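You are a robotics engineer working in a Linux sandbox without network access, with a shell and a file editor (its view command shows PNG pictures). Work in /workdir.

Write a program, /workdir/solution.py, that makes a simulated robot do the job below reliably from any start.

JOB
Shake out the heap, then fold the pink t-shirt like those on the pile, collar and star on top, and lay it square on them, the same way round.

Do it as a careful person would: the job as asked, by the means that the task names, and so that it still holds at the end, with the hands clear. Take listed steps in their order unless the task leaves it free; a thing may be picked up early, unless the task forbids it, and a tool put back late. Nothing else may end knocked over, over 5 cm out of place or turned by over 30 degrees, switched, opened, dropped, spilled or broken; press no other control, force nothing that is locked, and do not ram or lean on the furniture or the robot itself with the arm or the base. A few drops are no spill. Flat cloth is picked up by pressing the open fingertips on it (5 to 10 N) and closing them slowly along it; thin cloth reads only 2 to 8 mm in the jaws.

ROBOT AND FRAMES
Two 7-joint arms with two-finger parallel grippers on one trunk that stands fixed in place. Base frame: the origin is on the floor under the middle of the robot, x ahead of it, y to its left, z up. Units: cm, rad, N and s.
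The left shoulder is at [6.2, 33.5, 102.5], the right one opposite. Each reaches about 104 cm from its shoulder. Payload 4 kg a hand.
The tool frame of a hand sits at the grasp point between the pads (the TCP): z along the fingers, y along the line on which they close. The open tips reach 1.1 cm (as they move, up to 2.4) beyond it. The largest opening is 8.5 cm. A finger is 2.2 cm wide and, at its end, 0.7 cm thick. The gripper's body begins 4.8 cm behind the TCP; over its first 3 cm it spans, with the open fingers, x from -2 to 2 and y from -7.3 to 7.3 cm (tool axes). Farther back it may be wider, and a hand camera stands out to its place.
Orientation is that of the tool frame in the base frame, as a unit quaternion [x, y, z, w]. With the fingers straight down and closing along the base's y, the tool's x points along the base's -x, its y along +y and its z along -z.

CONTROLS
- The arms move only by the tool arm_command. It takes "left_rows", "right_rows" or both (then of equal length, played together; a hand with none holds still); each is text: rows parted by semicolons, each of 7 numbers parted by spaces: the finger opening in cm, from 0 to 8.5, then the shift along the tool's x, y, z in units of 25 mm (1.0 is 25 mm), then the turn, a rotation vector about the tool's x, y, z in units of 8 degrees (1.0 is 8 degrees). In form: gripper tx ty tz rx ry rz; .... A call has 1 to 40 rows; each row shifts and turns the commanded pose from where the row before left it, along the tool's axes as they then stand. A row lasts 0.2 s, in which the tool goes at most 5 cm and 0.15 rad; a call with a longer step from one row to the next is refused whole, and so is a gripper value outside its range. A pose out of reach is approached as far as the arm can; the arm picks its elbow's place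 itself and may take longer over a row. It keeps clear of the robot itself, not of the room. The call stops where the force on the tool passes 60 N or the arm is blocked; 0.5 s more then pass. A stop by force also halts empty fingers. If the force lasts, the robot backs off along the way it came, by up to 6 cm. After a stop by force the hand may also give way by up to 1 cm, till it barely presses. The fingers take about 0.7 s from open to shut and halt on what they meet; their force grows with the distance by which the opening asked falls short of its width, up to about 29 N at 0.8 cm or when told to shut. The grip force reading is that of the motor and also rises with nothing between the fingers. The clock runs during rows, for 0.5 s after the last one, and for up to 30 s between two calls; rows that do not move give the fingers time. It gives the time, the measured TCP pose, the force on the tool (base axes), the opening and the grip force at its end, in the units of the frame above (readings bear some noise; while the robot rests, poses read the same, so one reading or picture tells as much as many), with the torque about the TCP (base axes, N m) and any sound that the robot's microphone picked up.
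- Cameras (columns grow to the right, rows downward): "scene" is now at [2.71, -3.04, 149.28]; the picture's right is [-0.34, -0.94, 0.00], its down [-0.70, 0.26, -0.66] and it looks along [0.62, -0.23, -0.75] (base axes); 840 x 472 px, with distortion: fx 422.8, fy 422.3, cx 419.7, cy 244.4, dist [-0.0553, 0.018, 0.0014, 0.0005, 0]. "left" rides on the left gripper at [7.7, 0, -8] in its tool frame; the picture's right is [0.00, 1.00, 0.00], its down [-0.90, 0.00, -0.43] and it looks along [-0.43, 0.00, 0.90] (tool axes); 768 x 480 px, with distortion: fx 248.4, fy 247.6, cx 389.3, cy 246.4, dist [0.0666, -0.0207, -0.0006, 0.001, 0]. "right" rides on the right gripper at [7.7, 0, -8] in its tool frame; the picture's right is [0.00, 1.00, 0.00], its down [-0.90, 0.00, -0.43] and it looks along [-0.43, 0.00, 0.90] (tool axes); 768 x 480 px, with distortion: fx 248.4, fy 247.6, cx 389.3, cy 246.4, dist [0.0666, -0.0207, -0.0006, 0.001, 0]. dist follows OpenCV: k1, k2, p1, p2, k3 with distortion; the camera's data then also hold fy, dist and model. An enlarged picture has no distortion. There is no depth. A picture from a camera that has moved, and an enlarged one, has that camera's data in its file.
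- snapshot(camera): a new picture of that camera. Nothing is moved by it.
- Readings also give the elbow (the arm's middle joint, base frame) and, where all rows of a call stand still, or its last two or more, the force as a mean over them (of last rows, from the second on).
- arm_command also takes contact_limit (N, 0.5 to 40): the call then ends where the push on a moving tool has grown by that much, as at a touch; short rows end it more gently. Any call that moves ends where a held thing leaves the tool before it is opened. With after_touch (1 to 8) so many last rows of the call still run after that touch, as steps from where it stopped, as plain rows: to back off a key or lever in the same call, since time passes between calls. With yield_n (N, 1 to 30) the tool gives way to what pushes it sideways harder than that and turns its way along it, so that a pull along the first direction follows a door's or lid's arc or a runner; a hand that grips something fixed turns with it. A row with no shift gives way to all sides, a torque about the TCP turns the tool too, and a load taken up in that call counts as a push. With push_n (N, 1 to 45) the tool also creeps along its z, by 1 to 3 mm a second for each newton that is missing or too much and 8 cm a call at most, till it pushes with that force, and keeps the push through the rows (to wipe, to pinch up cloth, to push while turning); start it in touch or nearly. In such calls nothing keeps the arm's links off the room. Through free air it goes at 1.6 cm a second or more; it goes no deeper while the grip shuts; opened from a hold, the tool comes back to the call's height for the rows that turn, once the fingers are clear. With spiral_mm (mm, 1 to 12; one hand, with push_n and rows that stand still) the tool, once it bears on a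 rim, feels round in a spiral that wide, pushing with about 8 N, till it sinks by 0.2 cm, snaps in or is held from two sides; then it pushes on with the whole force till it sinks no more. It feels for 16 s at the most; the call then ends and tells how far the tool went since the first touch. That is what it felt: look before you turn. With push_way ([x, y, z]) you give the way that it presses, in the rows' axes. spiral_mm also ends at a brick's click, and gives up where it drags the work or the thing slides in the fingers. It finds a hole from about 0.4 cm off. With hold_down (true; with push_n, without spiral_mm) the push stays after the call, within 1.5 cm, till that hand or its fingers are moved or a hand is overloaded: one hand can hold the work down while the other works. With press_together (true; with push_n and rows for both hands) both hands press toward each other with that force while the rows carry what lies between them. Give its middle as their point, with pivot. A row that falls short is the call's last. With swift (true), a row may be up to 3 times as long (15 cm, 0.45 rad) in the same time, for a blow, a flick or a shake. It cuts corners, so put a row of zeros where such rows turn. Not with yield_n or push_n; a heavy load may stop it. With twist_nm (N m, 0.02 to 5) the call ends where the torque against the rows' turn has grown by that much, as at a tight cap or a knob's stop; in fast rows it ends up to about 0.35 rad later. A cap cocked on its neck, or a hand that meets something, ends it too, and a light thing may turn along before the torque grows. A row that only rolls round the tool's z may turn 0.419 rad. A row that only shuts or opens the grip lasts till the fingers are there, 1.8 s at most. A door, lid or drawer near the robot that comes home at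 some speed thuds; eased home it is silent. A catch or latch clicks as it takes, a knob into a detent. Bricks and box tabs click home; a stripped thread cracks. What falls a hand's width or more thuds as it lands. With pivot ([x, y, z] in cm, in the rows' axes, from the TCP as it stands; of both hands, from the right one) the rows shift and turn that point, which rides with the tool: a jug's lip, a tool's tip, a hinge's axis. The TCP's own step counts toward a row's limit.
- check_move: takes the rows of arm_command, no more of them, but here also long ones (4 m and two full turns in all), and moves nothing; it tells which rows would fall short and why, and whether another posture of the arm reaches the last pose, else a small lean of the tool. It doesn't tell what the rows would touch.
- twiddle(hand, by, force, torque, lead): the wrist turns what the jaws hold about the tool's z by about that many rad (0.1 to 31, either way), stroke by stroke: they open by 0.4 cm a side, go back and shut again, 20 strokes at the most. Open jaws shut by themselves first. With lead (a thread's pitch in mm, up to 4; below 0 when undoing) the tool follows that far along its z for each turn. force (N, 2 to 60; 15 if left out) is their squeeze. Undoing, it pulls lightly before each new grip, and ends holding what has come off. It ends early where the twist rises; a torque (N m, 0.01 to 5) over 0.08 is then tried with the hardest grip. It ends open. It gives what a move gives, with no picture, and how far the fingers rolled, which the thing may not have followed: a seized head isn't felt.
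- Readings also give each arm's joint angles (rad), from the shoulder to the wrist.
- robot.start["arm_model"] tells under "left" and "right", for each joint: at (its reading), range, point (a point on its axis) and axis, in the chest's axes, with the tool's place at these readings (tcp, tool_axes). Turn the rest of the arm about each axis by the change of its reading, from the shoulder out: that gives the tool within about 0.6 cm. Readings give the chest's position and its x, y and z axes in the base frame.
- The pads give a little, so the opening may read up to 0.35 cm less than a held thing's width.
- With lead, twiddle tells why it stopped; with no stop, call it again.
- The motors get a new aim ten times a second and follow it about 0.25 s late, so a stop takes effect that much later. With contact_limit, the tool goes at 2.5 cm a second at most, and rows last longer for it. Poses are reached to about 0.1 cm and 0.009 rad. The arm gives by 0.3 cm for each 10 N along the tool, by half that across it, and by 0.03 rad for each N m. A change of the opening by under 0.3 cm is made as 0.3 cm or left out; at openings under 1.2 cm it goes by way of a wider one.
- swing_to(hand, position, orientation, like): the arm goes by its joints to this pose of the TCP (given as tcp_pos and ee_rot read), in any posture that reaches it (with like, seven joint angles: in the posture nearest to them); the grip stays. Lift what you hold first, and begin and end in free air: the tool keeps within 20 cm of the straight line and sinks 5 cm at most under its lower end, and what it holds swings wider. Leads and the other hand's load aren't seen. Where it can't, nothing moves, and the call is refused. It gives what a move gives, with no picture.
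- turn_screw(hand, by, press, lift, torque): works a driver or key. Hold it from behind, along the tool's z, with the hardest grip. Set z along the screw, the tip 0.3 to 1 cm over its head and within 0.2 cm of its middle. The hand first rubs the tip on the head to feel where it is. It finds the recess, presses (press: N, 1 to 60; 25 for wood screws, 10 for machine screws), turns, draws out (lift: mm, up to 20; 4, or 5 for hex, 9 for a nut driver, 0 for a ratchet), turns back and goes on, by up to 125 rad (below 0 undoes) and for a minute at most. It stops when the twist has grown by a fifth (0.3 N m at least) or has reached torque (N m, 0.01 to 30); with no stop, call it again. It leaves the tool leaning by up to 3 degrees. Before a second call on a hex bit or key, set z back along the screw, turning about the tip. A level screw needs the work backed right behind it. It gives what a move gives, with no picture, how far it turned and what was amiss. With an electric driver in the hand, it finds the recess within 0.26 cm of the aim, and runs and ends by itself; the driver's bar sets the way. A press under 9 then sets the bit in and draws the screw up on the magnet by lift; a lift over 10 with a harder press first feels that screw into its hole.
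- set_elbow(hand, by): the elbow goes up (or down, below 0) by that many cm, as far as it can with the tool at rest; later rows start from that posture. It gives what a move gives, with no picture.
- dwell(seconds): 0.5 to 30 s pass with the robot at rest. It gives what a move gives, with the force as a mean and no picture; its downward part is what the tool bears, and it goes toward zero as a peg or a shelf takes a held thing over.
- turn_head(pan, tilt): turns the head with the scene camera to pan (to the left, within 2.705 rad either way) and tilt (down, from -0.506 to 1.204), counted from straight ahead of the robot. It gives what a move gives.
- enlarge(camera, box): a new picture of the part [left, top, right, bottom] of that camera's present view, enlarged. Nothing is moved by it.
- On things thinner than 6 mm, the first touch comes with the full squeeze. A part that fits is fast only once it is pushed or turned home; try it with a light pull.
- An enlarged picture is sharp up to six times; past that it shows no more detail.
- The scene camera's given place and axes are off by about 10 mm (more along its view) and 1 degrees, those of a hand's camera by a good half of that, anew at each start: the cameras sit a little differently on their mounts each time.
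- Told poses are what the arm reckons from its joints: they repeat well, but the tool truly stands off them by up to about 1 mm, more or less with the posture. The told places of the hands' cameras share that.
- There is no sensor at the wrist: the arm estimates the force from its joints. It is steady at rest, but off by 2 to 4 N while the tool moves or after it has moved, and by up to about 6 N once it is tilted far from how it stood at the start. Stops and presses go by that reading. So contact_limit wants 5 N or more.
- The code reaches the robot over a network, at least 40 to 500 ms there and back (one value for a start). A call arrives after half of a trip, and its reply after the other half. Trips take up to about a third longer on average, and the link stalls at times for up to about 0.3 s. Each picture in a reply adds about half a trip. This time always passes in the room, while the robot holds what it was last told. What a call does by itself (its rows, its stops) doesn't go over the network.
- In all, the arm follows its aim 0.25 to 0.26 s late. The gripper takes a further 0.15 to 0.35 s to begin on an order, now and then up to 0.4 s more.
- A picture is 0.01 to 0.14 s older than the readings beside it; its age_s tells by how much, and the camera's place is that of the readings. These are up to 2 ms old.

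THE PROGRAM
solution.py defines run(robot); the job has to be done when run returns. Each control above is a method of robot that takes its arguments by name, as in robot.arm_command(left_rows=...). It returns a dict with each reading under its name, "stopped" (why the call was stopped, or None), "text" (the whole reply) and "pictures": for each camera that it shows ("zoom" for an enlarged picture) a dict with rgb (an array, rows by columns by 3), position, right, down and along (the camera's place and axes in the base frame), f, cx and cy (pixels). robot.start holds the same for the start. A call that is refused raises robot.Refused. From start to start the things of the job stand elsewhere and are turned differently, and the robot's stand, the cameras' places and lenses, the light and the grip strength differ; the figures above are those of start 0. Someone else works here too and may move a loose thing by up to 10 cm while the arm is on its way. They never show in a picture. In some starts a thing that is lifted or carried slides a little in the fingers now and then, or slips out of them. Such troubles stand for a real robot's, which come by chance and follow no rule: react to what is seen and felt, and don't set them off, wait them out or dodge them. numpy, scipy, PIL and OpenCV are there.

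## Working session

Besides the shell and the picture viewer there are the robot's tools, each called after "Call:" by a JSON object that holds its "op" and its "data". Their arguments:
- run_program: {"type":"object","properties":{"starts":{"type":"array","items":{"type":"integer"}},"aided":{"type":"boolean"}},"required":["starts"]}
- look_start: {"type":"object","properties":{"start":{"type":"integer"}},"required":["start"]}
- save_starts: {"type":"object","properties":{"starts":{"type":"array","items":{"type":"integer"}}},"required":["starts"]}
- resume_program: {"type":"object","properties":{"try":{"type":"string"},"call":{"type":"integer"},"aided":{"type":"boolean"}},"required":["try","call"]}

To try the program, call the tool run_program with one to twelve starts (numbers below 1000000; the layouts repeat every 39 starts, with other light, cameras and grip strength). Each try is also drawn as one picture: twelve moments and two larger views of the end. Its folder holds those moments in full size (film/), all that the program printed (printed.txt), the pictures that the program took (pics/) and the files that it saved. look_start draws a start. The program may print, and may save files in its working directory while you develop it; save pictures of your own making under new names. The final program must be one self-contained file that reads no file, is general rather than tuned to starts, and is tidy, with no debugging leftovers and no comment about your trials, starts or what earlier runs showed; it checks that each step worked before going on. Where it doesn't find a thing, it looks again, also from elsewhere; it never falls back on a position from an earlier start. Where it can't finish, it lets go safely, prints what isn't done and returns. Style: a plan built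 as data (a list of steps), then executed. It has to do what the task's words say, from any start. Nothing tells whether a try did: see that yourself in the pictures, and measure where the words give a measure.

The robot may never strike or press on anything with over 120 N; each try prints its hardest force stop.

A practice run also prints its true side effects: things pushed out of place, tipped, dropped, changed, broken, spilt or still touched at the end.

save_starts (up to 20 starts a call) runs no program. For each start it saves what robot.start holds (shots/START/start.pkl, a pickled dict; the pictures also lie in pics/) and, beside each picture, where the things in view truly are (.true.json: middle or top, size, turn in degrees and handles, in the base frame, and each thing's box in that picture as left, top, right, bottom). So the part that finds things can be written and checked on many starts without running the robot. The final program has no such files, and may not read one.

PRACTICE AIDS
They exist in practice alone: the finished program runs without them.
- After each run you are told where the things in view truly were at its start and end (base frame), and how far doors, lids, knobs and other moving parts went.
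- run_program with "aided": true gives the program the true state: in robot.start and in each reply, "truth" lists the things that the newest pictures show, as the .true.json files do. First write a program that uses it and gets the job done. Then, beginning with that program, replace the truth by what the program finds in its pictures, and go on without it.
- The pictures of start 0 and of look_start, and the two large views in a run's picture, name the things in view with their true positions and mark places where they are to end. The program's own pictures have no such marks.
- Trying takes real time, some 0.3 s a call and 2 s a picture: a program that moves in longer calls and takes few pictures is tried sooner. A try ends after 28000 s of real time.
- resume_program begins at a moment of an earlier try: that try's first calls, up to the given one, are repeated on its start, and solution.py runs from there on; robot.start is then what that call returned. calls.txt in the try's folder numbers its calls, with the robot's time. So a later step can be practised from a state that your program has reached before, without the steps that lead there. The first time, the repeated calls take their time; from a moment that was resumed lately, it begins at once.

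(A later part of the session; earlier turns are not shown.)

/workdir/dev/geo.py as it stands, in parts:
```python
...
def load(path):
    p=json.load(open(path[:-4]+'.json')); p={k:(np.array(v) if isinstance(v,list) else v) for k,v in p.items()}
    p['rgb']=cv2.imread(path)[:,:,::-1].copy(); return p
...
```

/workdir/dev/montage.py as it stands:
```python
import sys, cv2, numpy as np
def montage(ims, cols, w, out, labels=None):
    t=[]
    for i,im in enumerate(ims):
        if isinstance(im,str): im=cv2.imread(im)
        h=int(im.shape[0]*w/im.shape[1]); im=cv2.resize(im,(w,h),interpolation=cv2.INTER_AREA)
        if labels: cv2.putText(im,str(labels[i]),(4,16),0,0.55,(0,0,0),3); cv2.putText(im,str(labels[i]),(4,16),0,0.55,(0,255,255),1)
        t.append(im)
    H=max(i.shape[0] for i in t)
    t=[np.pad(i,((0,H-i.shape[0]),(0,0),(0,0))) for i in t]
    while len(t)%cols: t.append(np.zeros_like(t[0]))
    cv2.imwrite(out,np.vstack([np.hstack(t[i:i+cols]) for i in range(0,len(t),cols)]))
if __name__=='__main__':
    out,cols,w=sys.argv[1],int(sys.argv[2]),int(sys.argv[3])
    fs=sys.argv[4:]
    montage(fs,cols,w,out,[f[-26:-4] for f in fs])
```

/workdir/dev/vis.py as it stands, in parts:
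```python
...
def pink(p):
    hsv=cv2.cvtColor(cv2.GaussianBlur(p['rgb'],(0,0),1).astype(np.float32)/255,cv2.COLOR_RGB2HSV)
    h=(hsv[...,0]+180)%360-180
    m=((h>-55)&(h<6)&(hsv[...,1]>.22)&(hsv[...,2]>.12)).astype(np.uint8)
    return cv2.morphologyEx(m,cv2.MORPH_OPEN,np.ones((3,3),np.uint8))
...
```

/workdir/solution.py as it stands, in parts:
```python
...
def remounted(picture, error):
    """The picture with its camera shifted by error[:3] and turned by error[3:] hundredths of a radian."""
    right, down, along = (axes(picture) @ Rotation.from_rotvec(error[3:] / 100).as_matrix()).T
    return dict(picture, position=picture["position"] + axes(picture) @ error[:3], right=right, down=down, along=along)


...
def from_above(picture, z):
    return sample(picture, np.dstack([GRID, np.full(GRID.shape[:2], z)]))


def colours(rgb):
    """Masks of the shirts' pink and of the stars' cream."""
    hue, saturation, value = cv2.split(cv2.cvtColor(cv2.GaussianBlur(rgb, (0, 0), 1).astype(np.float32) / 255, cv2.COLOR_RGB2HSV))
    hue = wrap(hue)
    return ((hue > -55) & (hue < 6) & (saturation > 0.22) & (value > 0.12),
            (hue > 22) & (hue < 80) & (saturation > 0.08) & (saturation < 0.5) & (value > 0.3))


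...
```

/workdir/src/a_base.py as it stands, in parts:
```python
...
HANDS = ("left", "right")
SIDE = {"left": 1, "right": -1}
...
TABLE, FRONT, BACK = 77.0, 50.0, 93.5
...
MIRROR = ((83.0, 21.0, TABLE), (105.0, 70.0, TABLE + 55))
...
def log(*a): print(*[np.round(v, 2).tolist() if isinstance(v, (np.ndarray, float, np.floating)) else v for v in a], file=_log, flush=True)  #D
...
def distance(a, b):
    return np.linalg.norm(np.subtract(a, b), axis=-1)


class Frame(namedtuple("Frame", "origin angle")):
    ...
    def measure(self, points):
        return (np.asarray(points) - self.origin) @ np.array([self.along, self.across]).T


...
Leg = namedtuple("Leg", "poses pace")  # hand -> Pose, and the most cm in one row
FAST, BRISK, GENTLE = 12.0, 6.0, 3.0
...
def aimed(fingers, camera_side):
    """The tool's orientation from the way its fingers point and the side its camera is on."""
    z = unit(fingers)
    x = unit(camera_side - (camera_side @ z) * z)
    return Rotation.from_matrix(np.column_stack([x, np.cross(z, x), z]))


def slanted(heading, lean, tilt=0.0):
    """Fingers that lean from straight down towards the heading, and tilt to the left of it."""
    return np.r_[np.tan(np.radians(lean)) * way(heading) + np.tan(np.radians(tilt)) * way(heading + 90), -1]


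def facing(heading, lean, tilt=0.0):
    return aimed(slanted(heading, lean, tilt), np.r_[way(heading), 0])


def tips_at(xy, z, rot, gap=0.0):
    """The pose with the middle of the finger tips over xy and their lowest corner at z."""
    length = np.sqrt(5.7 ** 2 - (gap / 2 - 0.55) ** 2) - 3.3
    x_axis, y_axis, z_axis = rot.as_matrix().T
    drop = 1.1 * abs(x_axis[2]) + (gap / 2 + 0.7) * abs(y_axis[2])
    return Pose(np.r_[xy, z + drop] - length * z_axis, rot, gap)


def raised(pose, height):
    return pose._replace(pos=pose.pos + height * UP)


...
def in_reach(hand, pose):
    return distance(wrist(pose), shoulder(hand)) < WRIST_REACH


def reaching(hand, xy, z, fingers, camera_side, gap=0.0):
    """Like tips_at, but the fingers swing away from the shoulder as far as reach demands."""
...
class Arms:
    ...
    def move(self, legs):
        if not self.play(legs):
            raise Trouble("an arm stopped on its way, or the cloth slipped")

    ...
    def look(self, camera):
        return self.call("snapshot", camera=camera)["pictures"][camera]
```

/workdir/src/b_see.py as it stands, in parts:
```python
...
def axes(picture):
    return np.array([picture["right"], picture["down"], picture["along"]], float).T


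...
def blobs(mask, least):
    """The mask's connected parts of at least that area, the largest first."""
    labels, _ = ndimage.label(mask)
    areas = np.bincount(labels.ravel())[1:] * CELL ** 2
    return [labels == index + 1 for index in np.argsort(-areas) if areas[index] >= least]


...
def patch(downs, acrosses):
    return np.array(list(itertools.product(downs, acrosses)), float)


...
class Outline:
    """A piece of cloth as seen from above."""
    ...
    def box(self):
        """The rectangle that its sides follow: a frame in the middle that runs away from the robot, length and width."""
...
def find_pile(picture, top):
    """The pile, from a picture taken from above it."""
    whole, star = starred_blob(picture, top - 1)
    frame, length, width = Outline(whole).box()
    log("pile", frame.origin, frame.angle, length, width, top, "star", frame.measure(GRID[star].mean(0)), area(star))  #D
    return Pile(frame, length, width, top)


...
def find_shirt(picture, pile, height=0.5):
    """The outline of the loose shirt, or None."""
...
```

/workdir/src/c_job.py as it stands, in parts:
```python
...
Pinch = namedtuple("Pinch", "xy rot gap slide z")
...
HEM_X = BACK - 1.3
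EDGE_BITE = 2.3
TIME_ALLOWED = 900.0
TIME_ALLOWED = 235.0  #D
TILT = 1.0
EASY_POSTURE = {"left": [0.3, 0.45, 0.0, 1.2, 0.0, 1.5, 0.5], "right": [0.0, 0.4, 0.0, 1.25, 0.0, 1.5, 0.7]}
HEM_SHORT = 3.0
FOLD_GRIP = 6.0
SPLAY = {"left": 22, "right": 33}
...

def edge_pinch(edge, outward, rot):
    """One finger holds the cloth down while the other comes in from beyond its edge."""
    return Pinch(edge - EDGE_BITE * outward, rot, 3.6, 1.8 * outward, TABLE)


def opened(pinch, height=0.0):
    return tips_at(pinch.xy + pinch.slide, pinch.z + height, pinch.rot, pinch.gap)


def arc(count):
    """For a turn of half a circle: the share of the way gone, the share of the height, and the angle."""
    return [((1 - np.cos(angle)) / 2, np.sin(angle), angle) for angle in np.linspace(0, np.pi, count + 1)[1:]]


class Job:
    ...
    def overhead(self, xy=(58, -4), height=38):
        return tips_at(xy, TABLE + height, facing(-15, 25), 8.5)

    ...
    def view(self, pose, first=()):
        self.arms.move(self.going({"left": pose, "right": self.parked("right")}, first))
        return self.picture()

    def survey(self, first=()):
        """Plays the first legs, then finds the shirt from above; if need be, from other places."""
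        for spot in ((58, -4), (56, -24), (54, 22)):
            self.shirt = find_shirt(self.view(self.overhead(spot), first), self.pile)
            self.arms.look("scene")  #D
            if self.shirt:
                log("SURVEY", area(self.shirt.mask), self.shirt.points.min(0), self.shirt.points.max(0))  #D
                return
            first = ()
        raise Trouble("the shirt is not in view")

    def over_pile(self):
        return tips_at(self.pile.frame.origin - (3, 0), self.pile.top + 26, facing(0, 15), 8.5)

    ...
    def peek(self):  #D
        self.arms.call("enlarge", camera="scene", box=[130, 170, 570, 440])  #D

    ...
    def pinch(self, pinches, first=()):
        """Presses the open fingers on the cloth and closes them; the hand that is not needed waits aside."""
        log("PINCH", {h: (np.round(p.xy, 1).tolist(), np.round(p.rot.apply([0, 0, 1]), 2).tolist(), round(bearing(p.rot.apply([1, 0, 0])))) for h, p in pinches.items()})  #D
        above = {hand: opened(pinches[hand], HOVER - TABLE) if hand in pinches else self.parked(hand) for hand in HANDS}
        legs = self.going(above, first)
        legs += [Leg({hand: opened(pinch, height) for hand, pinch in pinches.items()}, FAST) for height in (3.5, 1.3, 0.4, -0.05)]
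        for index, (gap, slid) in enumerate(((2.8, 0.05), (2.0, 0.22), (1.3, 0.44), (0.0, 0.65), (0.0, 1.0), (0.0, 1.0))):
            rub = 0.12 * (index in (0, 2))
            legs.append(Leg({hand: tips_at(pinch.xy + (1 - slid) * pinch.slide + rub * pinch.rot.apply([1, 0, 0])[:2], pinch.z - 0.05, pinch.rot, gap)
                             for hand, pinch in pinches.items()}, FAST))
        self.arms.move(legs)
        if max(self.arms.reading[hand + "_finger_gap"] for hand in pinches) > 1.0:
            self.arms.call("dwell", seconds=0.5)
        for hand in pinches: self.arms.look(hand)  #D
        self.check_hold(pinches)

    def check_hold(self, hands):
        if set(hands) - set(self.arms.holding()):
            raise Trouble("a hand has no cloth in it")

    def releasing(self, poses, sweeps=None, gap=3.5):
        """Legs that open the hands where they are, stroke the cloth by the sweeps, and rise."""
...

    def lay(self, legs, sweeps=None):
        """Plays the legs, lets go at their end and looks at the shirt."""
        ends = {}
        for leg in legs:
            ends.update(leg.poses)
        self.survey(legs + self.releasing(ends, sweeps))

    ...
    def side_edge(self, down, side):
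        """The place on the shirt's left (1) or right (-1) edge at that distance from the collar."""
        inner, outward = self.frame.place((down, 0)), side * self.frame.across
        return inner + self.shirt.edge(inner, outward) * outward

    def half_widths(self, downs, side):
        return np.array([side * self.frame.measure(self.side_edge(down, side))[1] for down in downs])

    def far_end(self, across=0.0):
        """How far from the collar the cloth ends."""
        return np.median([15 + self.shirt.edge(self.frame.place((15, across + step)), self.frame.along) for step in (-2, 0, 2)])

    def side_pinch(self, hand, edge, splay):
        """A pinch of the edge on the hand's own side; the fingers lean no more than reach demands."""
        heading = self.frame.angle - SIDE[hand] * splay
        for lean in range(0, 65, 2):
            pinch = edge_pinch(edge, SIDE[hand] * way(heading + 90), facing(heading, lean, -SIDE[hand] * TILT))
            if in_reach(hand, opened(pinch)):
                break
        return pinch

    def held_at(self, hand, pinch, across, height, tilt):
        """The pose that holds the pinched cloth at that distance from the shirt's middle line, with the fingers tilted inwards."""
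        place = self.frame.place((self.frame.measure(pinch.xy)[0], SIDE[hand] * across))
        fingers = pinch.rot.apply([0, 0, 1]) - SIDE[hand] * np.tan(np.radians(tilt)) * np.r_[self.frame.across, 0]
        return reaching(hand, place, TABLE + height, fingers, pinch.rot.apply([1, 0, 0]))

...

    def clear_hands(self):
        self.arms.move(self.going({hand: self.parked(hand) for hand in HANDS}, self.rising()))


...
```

View /workdir/view/a.png

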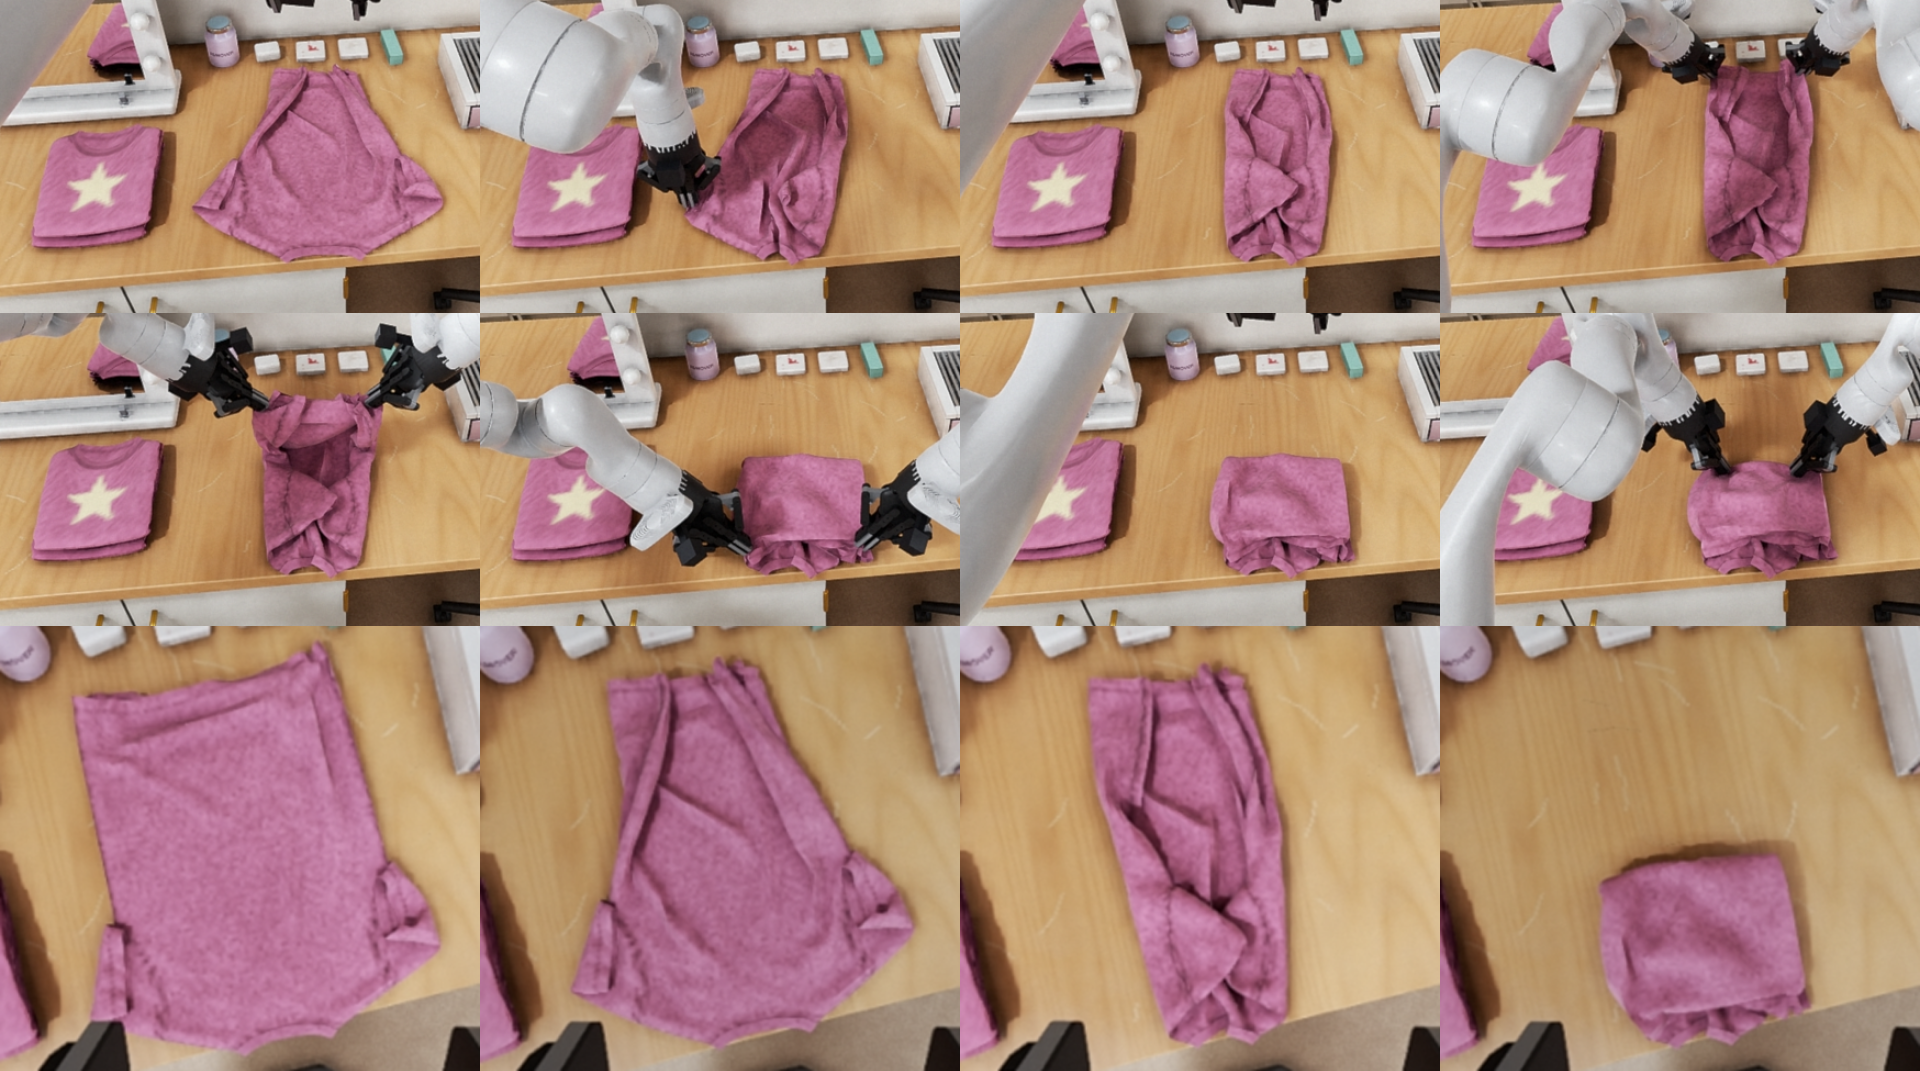

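View /workdir/view/b.png

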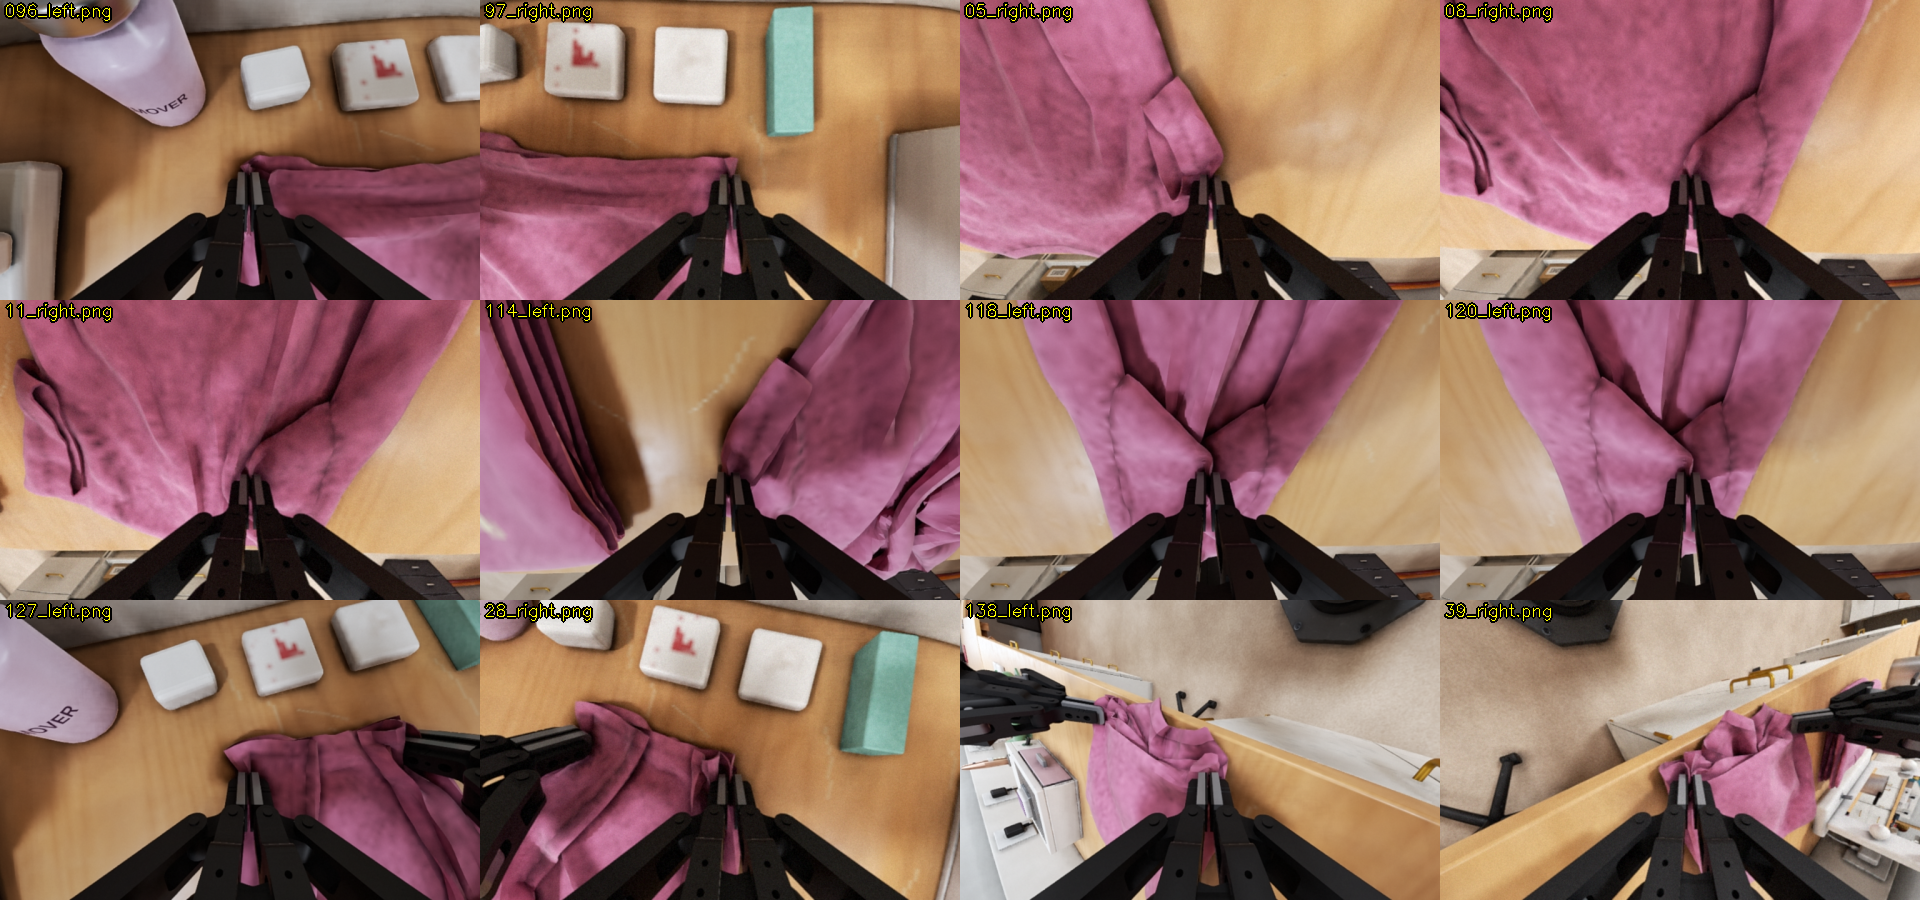

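```bash
cd /workdir; cat dev/geo.py | head -50; cat src/build.py; cat > /tmp/o.py <<'E'
import sys,cv2,numpy as np
sys.path.insert(0,'/workdir/dev'); sys.path.insert(0,'/workdir')
import solution as S
from geo import load
from montage import montage
P='/workdir/runs/007_start14/pics/'
err=np.array([-0.4, 0.2, 0.05, 0.1, 0.04, -1.35])
ims=[]
for n,z in (('123',78),('142',79.5),('146',79.5)):
    p=S.remounted(load(P+n+'_left.png'),err); print(p['position'])
    top=S.from_above(p,z); pink,_=S.colours(top)
    im=cv2.resize(top,None,fx=4,fy=4,interpolation=cv2.INTER_CUBIC); m=cv2.resize(pink.astype(np.uint8),None,fx=4,fy=4,interpolation=cv2.INTER_NEAREST)
    cs,_=cv2.findContours(m,cv2.RETR_LIST,cv2.CHAIN_APPROX_NONE); cv2.drawContours(im,cs,-1,(0,255,0),1)
    for q in ([[89.2, -13.0], [93.5, 3.9], [51.9, 5.0], [50.5, -7.8]] if n=='123' else [[50.9, -13.6], [68.7, -13.5], [70.0, 6.1], [51.8, 5.5]]):
        cv2.circle(im,(int((q[1]+60)*16+2),int((q[0]-40)*16+2)),4,(0,0,255),-1)
    im=im[5*16:57*16,40*16:75*16][::-1,::-1]
    ims.append(cv2.cvtColor(np.ascontiguousarray(im),cv2.COLOR_RGB2BGR))
montage(ims,3,560,'/workdir/view/a.png')
E
python /tmp/o.py
```

```text
import numpy as np, cv2, json
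def load(path):
    p=json.load(open(path[:-4]+'.json')); p={k:(np.array(v) if isinstance(v,list) else v) for k,v in p.items()}
    p['rgb']=cv2.imread(path)[:,:,::-1].copy(); return p
def project(p,P):
    P=np.asarray(P,float); d=P-p['position']
    z=d@p['along']; zz=np.where(z>1e-3,z,1e-3); x=d@p['right']/zz; y=d@p['down']/zz
    k=p.get('dist')
    r2=x*x+y*y
    bad=(z<=1e-3)|(r2>3.6)
    if k is not None:
        s=1+k[0]*r2+k[1]*r2*r2+k[4]*r2**3
        x,y=x*s+2*k[2]*x*y+k[3]*(r2+2*x*x), y*s+k[2]*(r2+2*y*y)+2*k[3]*x*y
    u=p['cx']+p['f']*x; v=p['cy']+p.get('fy',p['f'])*y
    return np.stack([np.where(bad,-1e4,u),np.where(bad,-1e4,v)],-1)
def topview(p,z,x0=35,x1=105,y0=-80,y1=70,s=10,grid=True):
    X,Y=np.meshgrid(x1-np.arange(int((x1-x0)*s))/s, y1-np.arange(int((y1-y0)*s))/s, indexing='ij')
    uv=project(p,np.stack([X,Y,np.full_like(X,z)],-1)).astype(np.float32)
    im=cv2.remap(p['rgb'],uv[...,0],uv[...,1],cv2.INTER_CUBIC)[:,:,::-1].copy()
    if grid:
        for x in range(int(np.ceil(x0/10)*10),int(x1)+1,10):
            for y in range(int(np.ceil(y0/10)*10),int(y1)+1,10):
                cv2.drawMarker(im,(int((y1-y)*s),int((x1-x)*s)),(255,0,0),0,7)
            cv2.putText(im,str(x),(0,int((x1-x)*s)+5),0,0.5,(255,0,0),1)
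        for y in range(int(np.ceil(y0/10)*10),int(y1)+1,10): cv2.putText(im,str(y),(int((y1-y)*s)-10,12),0,0.5,(255,0,0),1)
    return im
import sys,re
s=''.join(open(f'/workdir/src/{n}.py').read() for n in ('a_base','b_see','c_job'))
if 'final' in sys.argv:
    s=''.join(l for l in s.splitlines(True) if not l.rstrip().endswith('#D'))
    s=re.sub(r'\n{4,}','\n\n\n',s); s=re.sub(r'\n\n\n(    def |    # -|    @)',r'\n\n\1',s)
open('/workdir/solution.py','w').write(s)
[ 61.030975  -4.33171  126.890105]
[ 60.940345  -4.25197  126.86898 ]
[ 68.74413   32.309895 117.375425]
```

View /workdir/view/a.png

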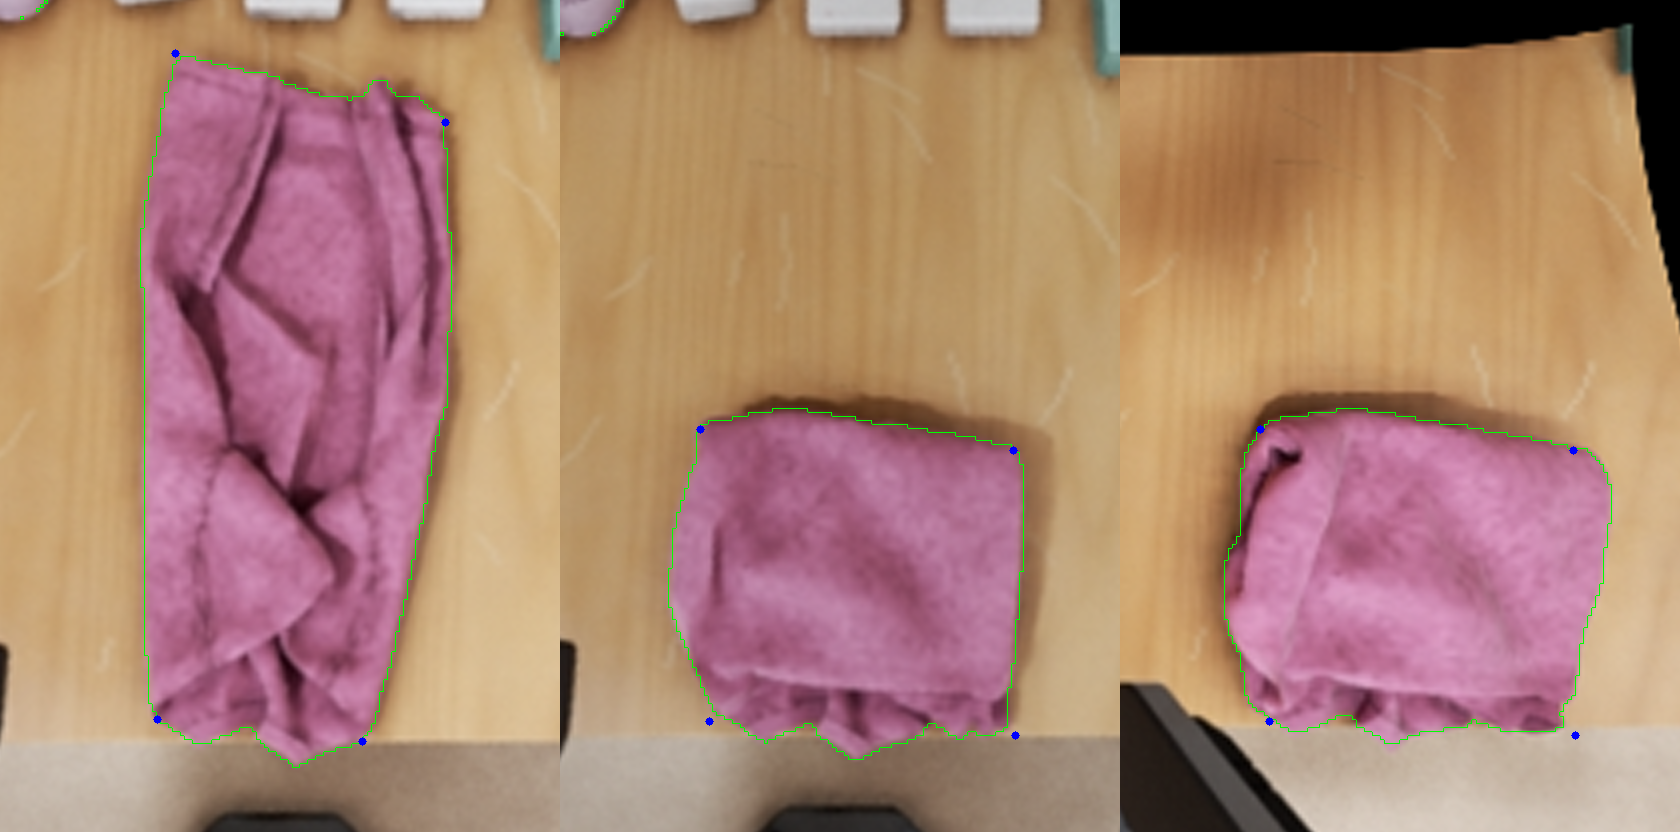

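```bash
cd /workdir; python - <<'E'
import re
p='src/c_job.py'; s=open(p).read()
def rep(a,b,n=1):
    global s
    assert s.count(a)>=1,a
    s=s.replace(a,b) if n==0 else s.replace(a,b,n)
rep('''EDGE_BITE = 2.3
''','''EDGE_BITE, HEM_BITE, FOLD_BITE = 2.3, 3.2, 3.8
''')
rep('HEM_SHORT = 3.0','HEM_SHORT = 5.5')
rep('''def edge_pinch(edge, outward, rot):
    """One finger holds the cloth down while the other comes in from beyond its edge."""
    return Pinch(edge - EDGE_BITE * outward, rot, 3.6, 1.8 * outward, TABLE)
''','''def edge_pinch(edge, outward, rot, bite, z=TABLE):
    """One finger holds the cloth down while the other comes in from beyond its edge."""
    gap = bite + 1.4
    return Pinch(edge - bite * outward, rot, gap, gap / 2 * outward, z)
''')
rep('''    def survey(self, first=()):
        """Plays the first legs, then finds the shirt from above; if need be, from other places."""
        for spot in ((58, -4), (56, -24), (54, 22)):
            self.shirt = find_shirt(self.view(self.overhead(spot), first), self.pile)''','''    def survey(self, first=(), height=0.5):
        """Plays the first legs, then finds the shirt from above; if need be, from other places."""
        for spot in ((58, -4), (56, -24), (54, 22)):
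            self.shirt = find_shirt(self.view(self.overhead(spot), first), self.pile, height)''')
rep('''        for index, (gap, slid) in enumerate(((2.8, 0.05), (2.0, 0.22), (1.3, 0.44), (0.0, 0.65), (0.0, 1.0), (0.0, 1.0))):
            rub = 0.12 * (index in (0, 2))
''','''        widest = max(pinch.gap for pinch in pinches.values())
        gaps = np.r_[np.linspace(widest, 1.3, round(widest / 0.9)), 0, 0, 0]
        for index, (before, gap) in enumerate(zip(gaps, gaps[1:])):
            slid, rub = max(1 - before / widest, 0.05), 0.12 * (index in (0, 2))
''')
rep('''    def lay(self, legs, sweeps=None):''','''    def lay(self, legs, sweeps=None, height=0.5):''')
rep('''self.survey(legs + self.releasing(ends, sweeps))''','''self.survey(legs + self.releasing(ends, sweeps), height)''')
rep('''def side_pinch(self, hand, edge, splay):''','''def side_pinch(self, hand, edge, splay, bite=EDGE_BITE):''')
rep('''facing(heading, lean, -SIDE[hand] * TILT))''','''facing(heading, lean, -SIDE[hand] * TILT), bite)''')
i=s.index('    def held_at('); j=s.index('    def clear_hands')
s=s[:i]+'''    def held_at(self, hand, pinch, across, height, tilt, short):
        """The pose that holds the pinched cloth at that distance from the middle line and so much nearer to the collar."""
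        place = self.frame.place((self.frame.measure(pinch.xy)[0] - short, SIDE[hand] * across))
        fingers = pinch.rot.apply([0, 0, 1]) - SIDE[hand] * np.tan(np.radians(tilt)) * np.r_[self.frame.across, 0]
        return reaching(hand, place, TABLE + height, fingers, pinch.rot.apply([1, 0, 0]))

    def turning_in(self, hand, pinch, fold, height, tilt, short):
        """Legs that carry a pinched edge over the fold line, and how far from the middle line they end."""
        radius = SIDE[hand] * self.frame.measure(pinch.xy)[1] - fold
        return [Leg({hand: self.held_at(hand, pinch, fold + radius * (1 - 2 * share), height * share + (0.55 * radius + 0.5) * rise,
                                        tilt * share, short * share)}, 4.5) for share, rise, _ in arc(6)], fold - radius

    def fold_corners(self):
        """Turns the two corners of the hem in, one after the other."""
        pinches = {hand: self.side_pinch(hand, self.side_edge(self.far_end(12 * SIDE[hand]) - 2.0, SIDE[hand]), 4) for hand in HANDS}
        self.pinch(pinches)
        self.peek()  #D
        legs = []
        for hand in HANDS[::-1]:
            legs += self.turning_in(hand, pinches[hand], self.pile.width / 2 - 1.9, 0.9, 14, 1.5)[0]
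            legs += self.releasing(legs[-1].poses, {hand: -1.5 * SIDE[hand] * self.frame.across})
            legs.append(Leg({hand: opened(pinches[hand], 15)}, FAST))
        self.survey(legs)
        self.report()  #D

    def flap_edge(self, hand):
        """How far from the middle line the side that the hand is turning in is folded."""
        pink, _ = colours(from_above(self.picture(hand), TABLE + 1.1))
        flap = Outline(blobs(pink, 20)[0])
        log("EDGE", [round(3 + flap.edge(self.frame.place((d, 3 * SIDE[hand])), SIDE[hand] * self.frame.across), 1) for d in range(7, 24, 2)])  #D
        starts = self.frame.place(patch((11, 13, 15, 17), (3 * SIDE[hand],)))
        return 3 + np.median([flap.edge(start, SIDE[hand] * self.frame.across) for start in starts])

    def fold_sleeves(self):
        """Folds each side of the shirt over its back by the sleeve, till the fold is seen to lie right."""
        downs, acrosses = self.frame.measure(self.shirt.points).T
        fold, legs, short = self.pile.width / 2, [], 1.0
        for hand, height in (("right", 1.4), ("left", 2.2)):
            out = np.where(downs < 24, SIDE[hand] * acrosses, 0)
            edge = self.side_edge(downs[out > out.max() - 3].mean(), SIDE[hand])
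            edge[1] = min(edge[1], self.pile_edge - 1.5)
            pinch = self.side_pinch(hand, edge, 0)
            self.pinch({hand: pinch}, legs)
            self.peek()  #D
            legs, across = self.turning_in(hand, pinch, fold - 0.3, height + 1.8, 0, short)
            self.arms.move(legs)
            for _ in range(3):
                self.check_hold([hand])
                excess = self.flap_edge(hand) - fold
                log("FLAP", hand, across, excess)  #D
                if excess < 0.4:
                    break
                across -= 1.6 * min(excess, 2.5)
                self.arms.move([Leg({hand: self.held_at(hand, pinch, across, height + 1.8, 0, short)}, GENTLE)])
            self.peek()  #D
            legs = [Leg({hand: self.held_at(hand, pinch, across, height, 0, short)}, GENTLE)]
            legs += self.releasing(legs[-1].poses)
        self.survey(legs, 1.0)
        self.report()  #D

    def report(self):  #D
        self.peek()  #D
        for side in (1, -1): log("EDGES", side, self.half_widths(np.arange(5, self.far_end() - 1, 3.5), side), self.far_end())  #D

    def fold_hem(self):
        """Lays the hem half of the strip on the collar half."""
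        frame = self.frame
        grip = min(self.far_end(6 * side) for side in (1, -1)) - 2.4
        pinches = {hand: self.side_pinch(hand, self.side_edge(grip, SIDE[hand]), 20, HEM_BITE) for hand in HANDS}
        self.pinch(pinches)
        self.peek()  #D
        run = grip - (HEM_SHORT + 2.4)
        half = distance(pinches["left"].xy, pinches["right"].xy) / 2 + 0.6

        def at(share, height, pitch):
            ahead = np.r_[np.cos(pitch) * frame.along, np.sin(pitch)]
            return Leg({hand: reaching(hand, frame.place((grip - share * run, SIDE[hand] * half)), TABLE + height,
                                       slanted(frame.angle, 28 * (1 - share), -SIDE[hand] * (14 + 16 * share + 20 * np.sin(pitch))), ahead)
                        for hand in HANDS}, 5.0)

        legs = [Leg({hand: raised(self.arms.told[hand], 1) for hand in HANDS}, FAST)]
        legs += [at(share, 2.4 * share + 8 * rise ** 0.8, np.interp(share, (0, 0.15, 0.5, 0.85, 1), np.radians((10, 60, 120, 145, 148))))
                 for share, rise, _ in arc(12)]
        self.arms.move(legs[:5]); self.peek(); self.arms.move(legs[5:8]); self.peek(); self.arms.move(legs[8:]); self.peek(); [self.arms.look(h) for h in HANDS]; legs = legs[-1:]  #D
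        self.lay(legs, {hand: 1.0 * SIDE[hand] * frame.across for hand in HANDS}, 2.5)
        self.report()  #D
        log("BUNDLE", *self.shirt.box()[0], *self.shirt.box()[1:])  #D

    def stack(self):
        """Lifts the shirt by its fold and lays it on the pile collar first, which turns the star up."""
        frame, length = self.frame, self.far_end()
        self.pile = pile = find_pile(self.view(self.over_pile()), self.pile.top)
        middle = np.mean(self.half_widths((length - 5, length - 3), 1) - self.half_widths((length - 5, length - 3), -1)) / 2

        def grip(hand, axes, pitch):
            inward = np.r_[-SIDE[hand] * axes.across, 0]
            down = np.r_[np.sin(np.radians(pitch)) * axes.along, -np.cos(np.radians(pitch))]
            return aimed(down + np.tan(np.radians(SPLAY[hand])) * inward, -inward)

        def at(axes, along, across, height, pitch, pace=4.5):
            for pitch in range(pitch, 85, 2):
                poses = {hand: tips_at(axes.place((along, across + SIDE[hand] * FOLD_GRIP)), height, grip(hand, axes, pitch)) for hand in HANDS}
                if all(in_reach(hand, pose) for hand, pose in poses.items()):
                    break
            return Leg(poses, pace)

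        pinches = {}
        for hand in HANDS:
            across = middle + SIDE[hand] * FOLD_GRIP
            pinches[hand] = edge_pinch(frame.place((self.far_end(across), across)), frame.along, grip(hand, frame, 0), FOLD_BITE, TABLE + 0.2)
        self.pinch(pinches)
        self.peek()  #D
        drop = length - FOLD_BITE
        last = FOLD_BITE - 0.5 - length / 2
        first = min(last + drop + 1, MIRROR[0][0] - 5.5 - pile.frame.origin[0])
        legs = [at(frame, drop, middle, TABLE + 3, 0), at(frame, drop - 3, middle, TABLE + 12, 0),
                at(frame, drop - 7, middle, pile.top + drop + 3, 10), at(pile.frame, first - 3, 0, pile.top + drop + 3, 20, BRISK)]
        self.arms.move(legs[:3]); self.peek(); [self.arms.look(h) for h in HANDS]; legs = legs[3:]  #D
        self.arms.move(legs + [at(pile.frame, first + 0.5, 0, pile.top + drop + 2, 20)] + [Leg({}, FAST)] * 2)
        self.check_hold(HANDS)
        self.peek(); [self.arms.look(h) for h in HANDS]  #D
        legs = [at(pile.frame, first + (last - first) * share, 0, pile.top + 1.2 + (drop - 1.7) * height, 0, GENTLE)
                for share, height in ((0, 1), (0.2, 0.82), (0.4, 0.63), (0.6, 0.45), (0.8, 0.27), (0.94, 0.12), (1, 0))]
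        self.arms.move(legs[:2]); self.peek(); self.arms.move(legs[2:4]); self.peek(); self.arms.move(legs[4:]); self.peek(); [self.arms.look(h) for h in HANDS]; legs = legs[-1:]  #D
        picture = self.view(self.over_pile(), legs + self.releasing(legs[-1].poses, {hand: -3.0 * pile.frame.along for hand in HANDS}, 4.0))
        self.peek()  #D
        try: find_pile(picture, pile.top + 2.5)  #D
        except Trouble: log("NO STAR ON PILE")  #D
        self.view(self.overhead((52, 5), 25)); self.peek()  #D

'''+s[j:]
open(p,'w').write(s)
E
python src/build.py; cat dev/t4.py; sed -n 1,200p dev/fake2.py
```

```text
from fake2 import *
if 'v' not in sys.argv: S.log=lambda *a:None
for py,yaw,px,n in ((24.5,5,65,22),(39,-8,68,0),(39,11,68,13),(25,-11,68,39)):
    sl='tuck'
    print('==',py,yaw); R,J=job(py,yaw,px,n); F=S.Frame(np.array([S.HEM_X-44.5,J.middle]),0)
    J.shirt=outline(body(sl,sl),F); assert J.lies_flat(); t0=R.t; J.flap_edge=lambda h:9.9
    J.queue=[outline(body(sl,sl),F)]; R.tag='corners'; J.fold_corners(); t1=R.t
    J.queue=[outline(body('in','in'),F)]; R.tag='sleeves'; J.fold_sleeves(); t2=R.t
    J.queue=[outline(body('in','in',22.5),F)]; R.tag='hem'; J.fold_hem()
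    t3=R.t; R.tag='stack'; J.stack(); J.clear_hands(); print('   times',np.round([t0,t1-t0,t2-t1,t3-t2,R.t-t3]))
"""Kinematic stand-in with persistent commanded pose; pictures come from an earlier run, outlines from a list."""
import pickle, copy, sys, numpy as np, cv2
from scipy.spatial.transform import Rotation as Rot
import kin, data
sys.path.insert(0,'/workdir')
import solution as S
from fake import segd
class Fake:
    class Refused(Exception): pass
    def __init__(s,n=0):
        s.start=pickle.load(open(f'/workdir/shots/{n}/start.pkl','rb')); s.r=copy.deepcopy(s.start); s.r.pop('pictures'); s.t=0
        s.q={h:np.array(s.start[h+'_joint angles']) for h in S.HANDS}
        s.cmd={h:(np.array(s.r[h+'_tcp_pos']),Rot.from_quat(s.r[h+'_ee_rot'])) for h in S.HANDS}; s.tag=''; s.boxes=[S.EXTRACTOR,S.MIRROR,S.SUNDRIES]
    def out(s): s.r['time_s']=round(s.t,1); return dict(s.r,pictures={c:s.start['pictures'][c] for c in ('left','right','scene')})
    def caps(s,h):
        p,R,P,_=kin.fk(h,s.q[h]); z=R[:,2]; x=R[:,0]; y=R[:,1]
        return [(P[1],P[3],5.5),(P[3],P[5],5),(P[5],p-z*12,4.7),(p-z*6-y*4,p-z*6+y*4,2.4),(p-z*9.5+x*7.7-y*3,p-z*9.5+x*7.7+y*3,2.3),(p-z*5,p+z*1.2,1.2)]
    def arm_command(s,swift=False,**k):
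        H=[h for h in S.HANDS if h+'_rows' in k]
        rows={h:[list(map(float,x.split())) for x in k[h+'_rows'].split(';')] for h in H}
        n=len(rows[H[0]]); assert n<=40 and all(len(r)==n for r in rows.values()); worst=(0,); gap=(99,); q5=(9,); room=(99,); q7=(0,); jump=(0,)
        for i in range(n):
            for h in H:
                r=rows[h][i]; p,R=s.cmd[h]; f=3 if swift else 1
                assert 0<=r[0]<=8.5 and np.linalg.norm(r[1:4])*2.5<=5*f+1e-3 and np.radians(np.linalg.norm(r[4:])*8)<=.15*f+1e-4,r
                p=p+R.apply(np.array(r[1:4])*2.5); R=R*Rot.from_rotvec(np.radians(np.array(r[4:])*8)); s.cmd[h]=(p,R)
                q0=s.q[h]; q1=q0.copy(); q1[4]*=0.6; s.q[h],e=kin.ik(h,q1,p,R,20); info=(h,i,p.round().tolist(),s.q[h].round(2).tolist())
                worst=max(worst,(round(e,1),*info)); q5=min(q5,(round(s.q[h][5],2),*info)); q7=max(q7,(round(abs(s.q[h][6]),2),*info)); jump=max(jump,(round(abs(s.q[h]-q0).max(),2),*info))
                t=np.linspace(0,1,6)[:,None]
                room=min(room,(round(min(S.gap_to_boxes((a+(b-a)*t,r),s.boxes) for a,b,r in s.caps(h)),1),*info))
                s.r[h+'_tcp_pos']=p.round(2).tolist(); s.r[h+'_ee_rot']=list(R.as_quat()); s.r[h+'_finger_gap']=max(r[0],.3); s.r[h+'_joint angles']=s.q[h].round(3).tolist()
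            gap=min(gap,(round(min(segd(a,b,c,d)-r1-r2 for a,b,r1 in s.caps('left') for c,d,r2 in s.caps('right')),1),i,*[s.cmd[h][0].round().tolist() for h in S.HANDS]))
        for bad,name,v in ((worst[0]>.3,'IK',worst),(q5[0]<.25,'wrist',q5),(gap[0]<3.5,'gap',gap),(room[0]<1,'room',room),(q7[0]>2.85,'q7',q7),(jump[0]>.9,'jump',jump)):
            if bad: print('   !!!',s.tag,name,*v)
        s.t+=.7+.2*n; return s.out()
    def swing_to(s,hand,position,orientation,like):
        R=Rot.from_quat(orientation); s.q[hand],e=kin.ik(hand,like,position,R,100); s.cmd[hand]=(np.array(position),R); s.t+=3
        s.r[hand+'_tcp_pos']=position; s.r[hand+'_ee_rot']=orientation; s.r[hand+'_joint angles']=s.q[hand].round(3).tolist()
        if 'v' in sys.argv: print(hand,s.q[hand].round(2),e)
        return s.out()
    def __getattr__(s,n): return lambda **k: s.out()
def outline(poly,frame):
    c=np.int32((frame.place(poly)-S.GRID[0,0])/S.CELL*16)[:,::-1]
    return S.Outline(cv2.fillPoly(np.zeros(S.GRID.shape[:2],np.uint8),[np.ascontiguousarray(c)],1,shift=4)>0)
def body(l,r,hem=44.5):
    half={'full':[(1.4,2),(0,5.2),(4.6,13.6),(11.5,24.7),(19.8,19),(18.6,15.5),(hem,15.5)],'tuck':[(1.4,2),(0,5.2),(4.6,13.6),(8.7,20.5),(18.6,15.5),(hem,15.5)],'in':[(1.4,2),(0,5.2),(2.3,9.3),(hem,9.3)]}
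    return np.array(half[l]+[(d,-v) for d,v in half[r][::-1]])
def job(py,yaw=0,px=66.5,n=0):
    R=Fake(n); J=S.Job(R); J.pile=S.Pile(S.Frame(np.array([px,py]),yaw),21.9,18.4,81.0); J.queue=[]
    def fs(*a,**k): return J.queue.pop(0) if len(J.queue)>1 else J.queue[0]
    S.find_shirt=fs; S.find_pile=lambda *a:J.pile; S.mount_error=lambda p:np.zeros(6); S.pile_top=lambda a,b:81.
    J.star=False; S.hanging=lambda p,t:(J.length,J.star); J.length=40
    J.look_round(); return R,J
```

```bash
cd /workdir/dev; python t4.py 2>&1 | cut -c1-220
```

```text
== 24.5 5
   !!! hem gap 3.1 14 [88.0, 0.0, 80.0] [88.0, -13.0, 80.0]
   !!! hem gap 3.1 0 [88.0, 0.0, 81.0] [88.0, -13.0, 81.0]
   times [10. 12. 21. 15. 21.]
== 39 -8
   !!! hem gap 2.9 14 [88.0, 4.0, 80.0] [88.0, -10.0, 80.0]
   !!! hem gap 2.9 0 [88.0, 4.0, 81.0] [88.0, -10.0, 81.0]
   times [10. 12. 21. 15. 23.]
== 39 11
   !!! hem gap 2.9 14 [88.0, 4.0, 80.0] [88.0, -10.0, 80.0]
   !!! hem gap 2.9 0 [88.0, 4.0, 81.0] [88.0, -10.0, 81.0]
   !!! stack wrist -0.05 left 8 [75.0, 47.0, 104.0] [-1.1, 0.88, -1.1, 1.72, 0.01, -0.05, -0.91]
   !!! stack wrist -0.0 left 0 [74.0, 47.0, 102.0] [-1.07, 0.87, -1.04, 1.7, -0.02, -0.0, -0.93]
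   !!! stack wrist 0.24 left 0 [69.0, 46.0, 97.0] [-1.01, 0.75, -0.89, 1.7, -0.07, 0.24, -1.06]
   times [10. 12. 21. 15. 23.]
== 25 -11
   !!! hem gap 3.1 14 [88.0, 0.0, 80.0] [88.0, -13.0, 80.0]
   !!! hem gap 3.1 0 [88.0, 0.0, 81.0] [88.0, -13.0, 81.0]
   !!! stack room 0.4 left 6 [78.0, 30.0, 105.0] [-0.35, 0.91, -0.59, 0.7, -0.03, 1.28, -1.24]
   !!! stack room 0.3 left 0 [78.0, 30.0, 102.0] [-0.32, 0.95, -0.57, 0.65, -0.0, 1.34, -1.27]
   times [10. 12. 21. 15. 22.]
```

Call:
{"op": "resume_program", "data": {"try": "006_start14", "call": 56, "aided": true}}

```text
start 14: the program ran to its end; ended at 234 s after 90 calls; force stops 0; side effects: none; picture: runs/008_start14/film.png
truly, at the start (base frame, cm): pink t-shirt middle [62.1, -25.6, 79.8], its own corners (two of the hem, then the upper outer ends) [[57.7, -20.7, 77.2], [55.5, -29.6, 77.2], [56.6, -33.5, 77.1], [62.7, -16.3, 77.1]], the middle of its top edge [69.4, -32.7, 77.2], 20% lying open; dust extractor switch middle [73.1, -54.0, 79.9], turned to -18.0 degrees (shut -18.0, open 18.0); green towel middle [66.1, -65.9, 79.7], its own corners [[68.4, -59.2, 77.3], [55.0, -66.3, 77.3], [56.1, -64.7, 81.3], [81.4, -66.7, 80.4]], 23% lying open
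truly, at the end (base frame, cm): pink t-shirt middle [64.7, 32.0, 82.4], its own corners (two of the hem, then the upper outer ends) [[71.4, 40.1, 82.7], [71.8, 24.0, 81.6], [70.3, 32.2, 84.1], [70.7, 32.6, 83.3]], the middle of its top edge [76.8, 32.2, 81.3], 31% lying open; folded pink t-shirt middle [67.3, 32.1, 80.1], turned -86.0 degrees; folded pink t-shirt middle [67.3, 32.6, 78.0], turned -89.0 degrees; dust extractor switch middle [73.1, -54.0, 79.9], turned to -18.0 degrees (shut -18.0, open 18.0); make-up mirror middle [88.2, 40.5, 99.5], turned -90.0 degrees; green towel middle [66.1, -65.9, 79.7], its own corners [[68.4, -59.2, 77.3], [55.0, -66.3, 77.3], [56.1, -64.7, 81.3], [81.4, -66.7, 80.4]], 23% lying open; worn gel swatch middle [84.2, -40.5, 84.7], turned -90.0 degrees
truly, parts that move: dust extractor switch turns from -18 (shut) to 18 (open) degrees: -18 at the start, -18 to -18 on the way, -18 at the end; dust extractor drawer slides from 0 (shut) to 160 (open) mm: -0 at the start, -0 to -0 on the way, -0 at the end; make-up mirror switch turns from -18 (shut) to 18 (open) degrees: -18 at the start, -18 to -18 on the way, -18 at the end; nail cupboard right door turns from 0 (shut) to 100 (open) degrees: 0 at the start, 0 to 0 on the way, 0 at the end; wax heater dial turns from 0 (shut) to 180 (open) degrees: 0 at the start, 0 to 0 on the way, 0 at the end; nail cupboard left door turns from 0 (shut) to 100 (open) degrees: 0 at the start, 0 to 0 on the way, 0 at the end
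```

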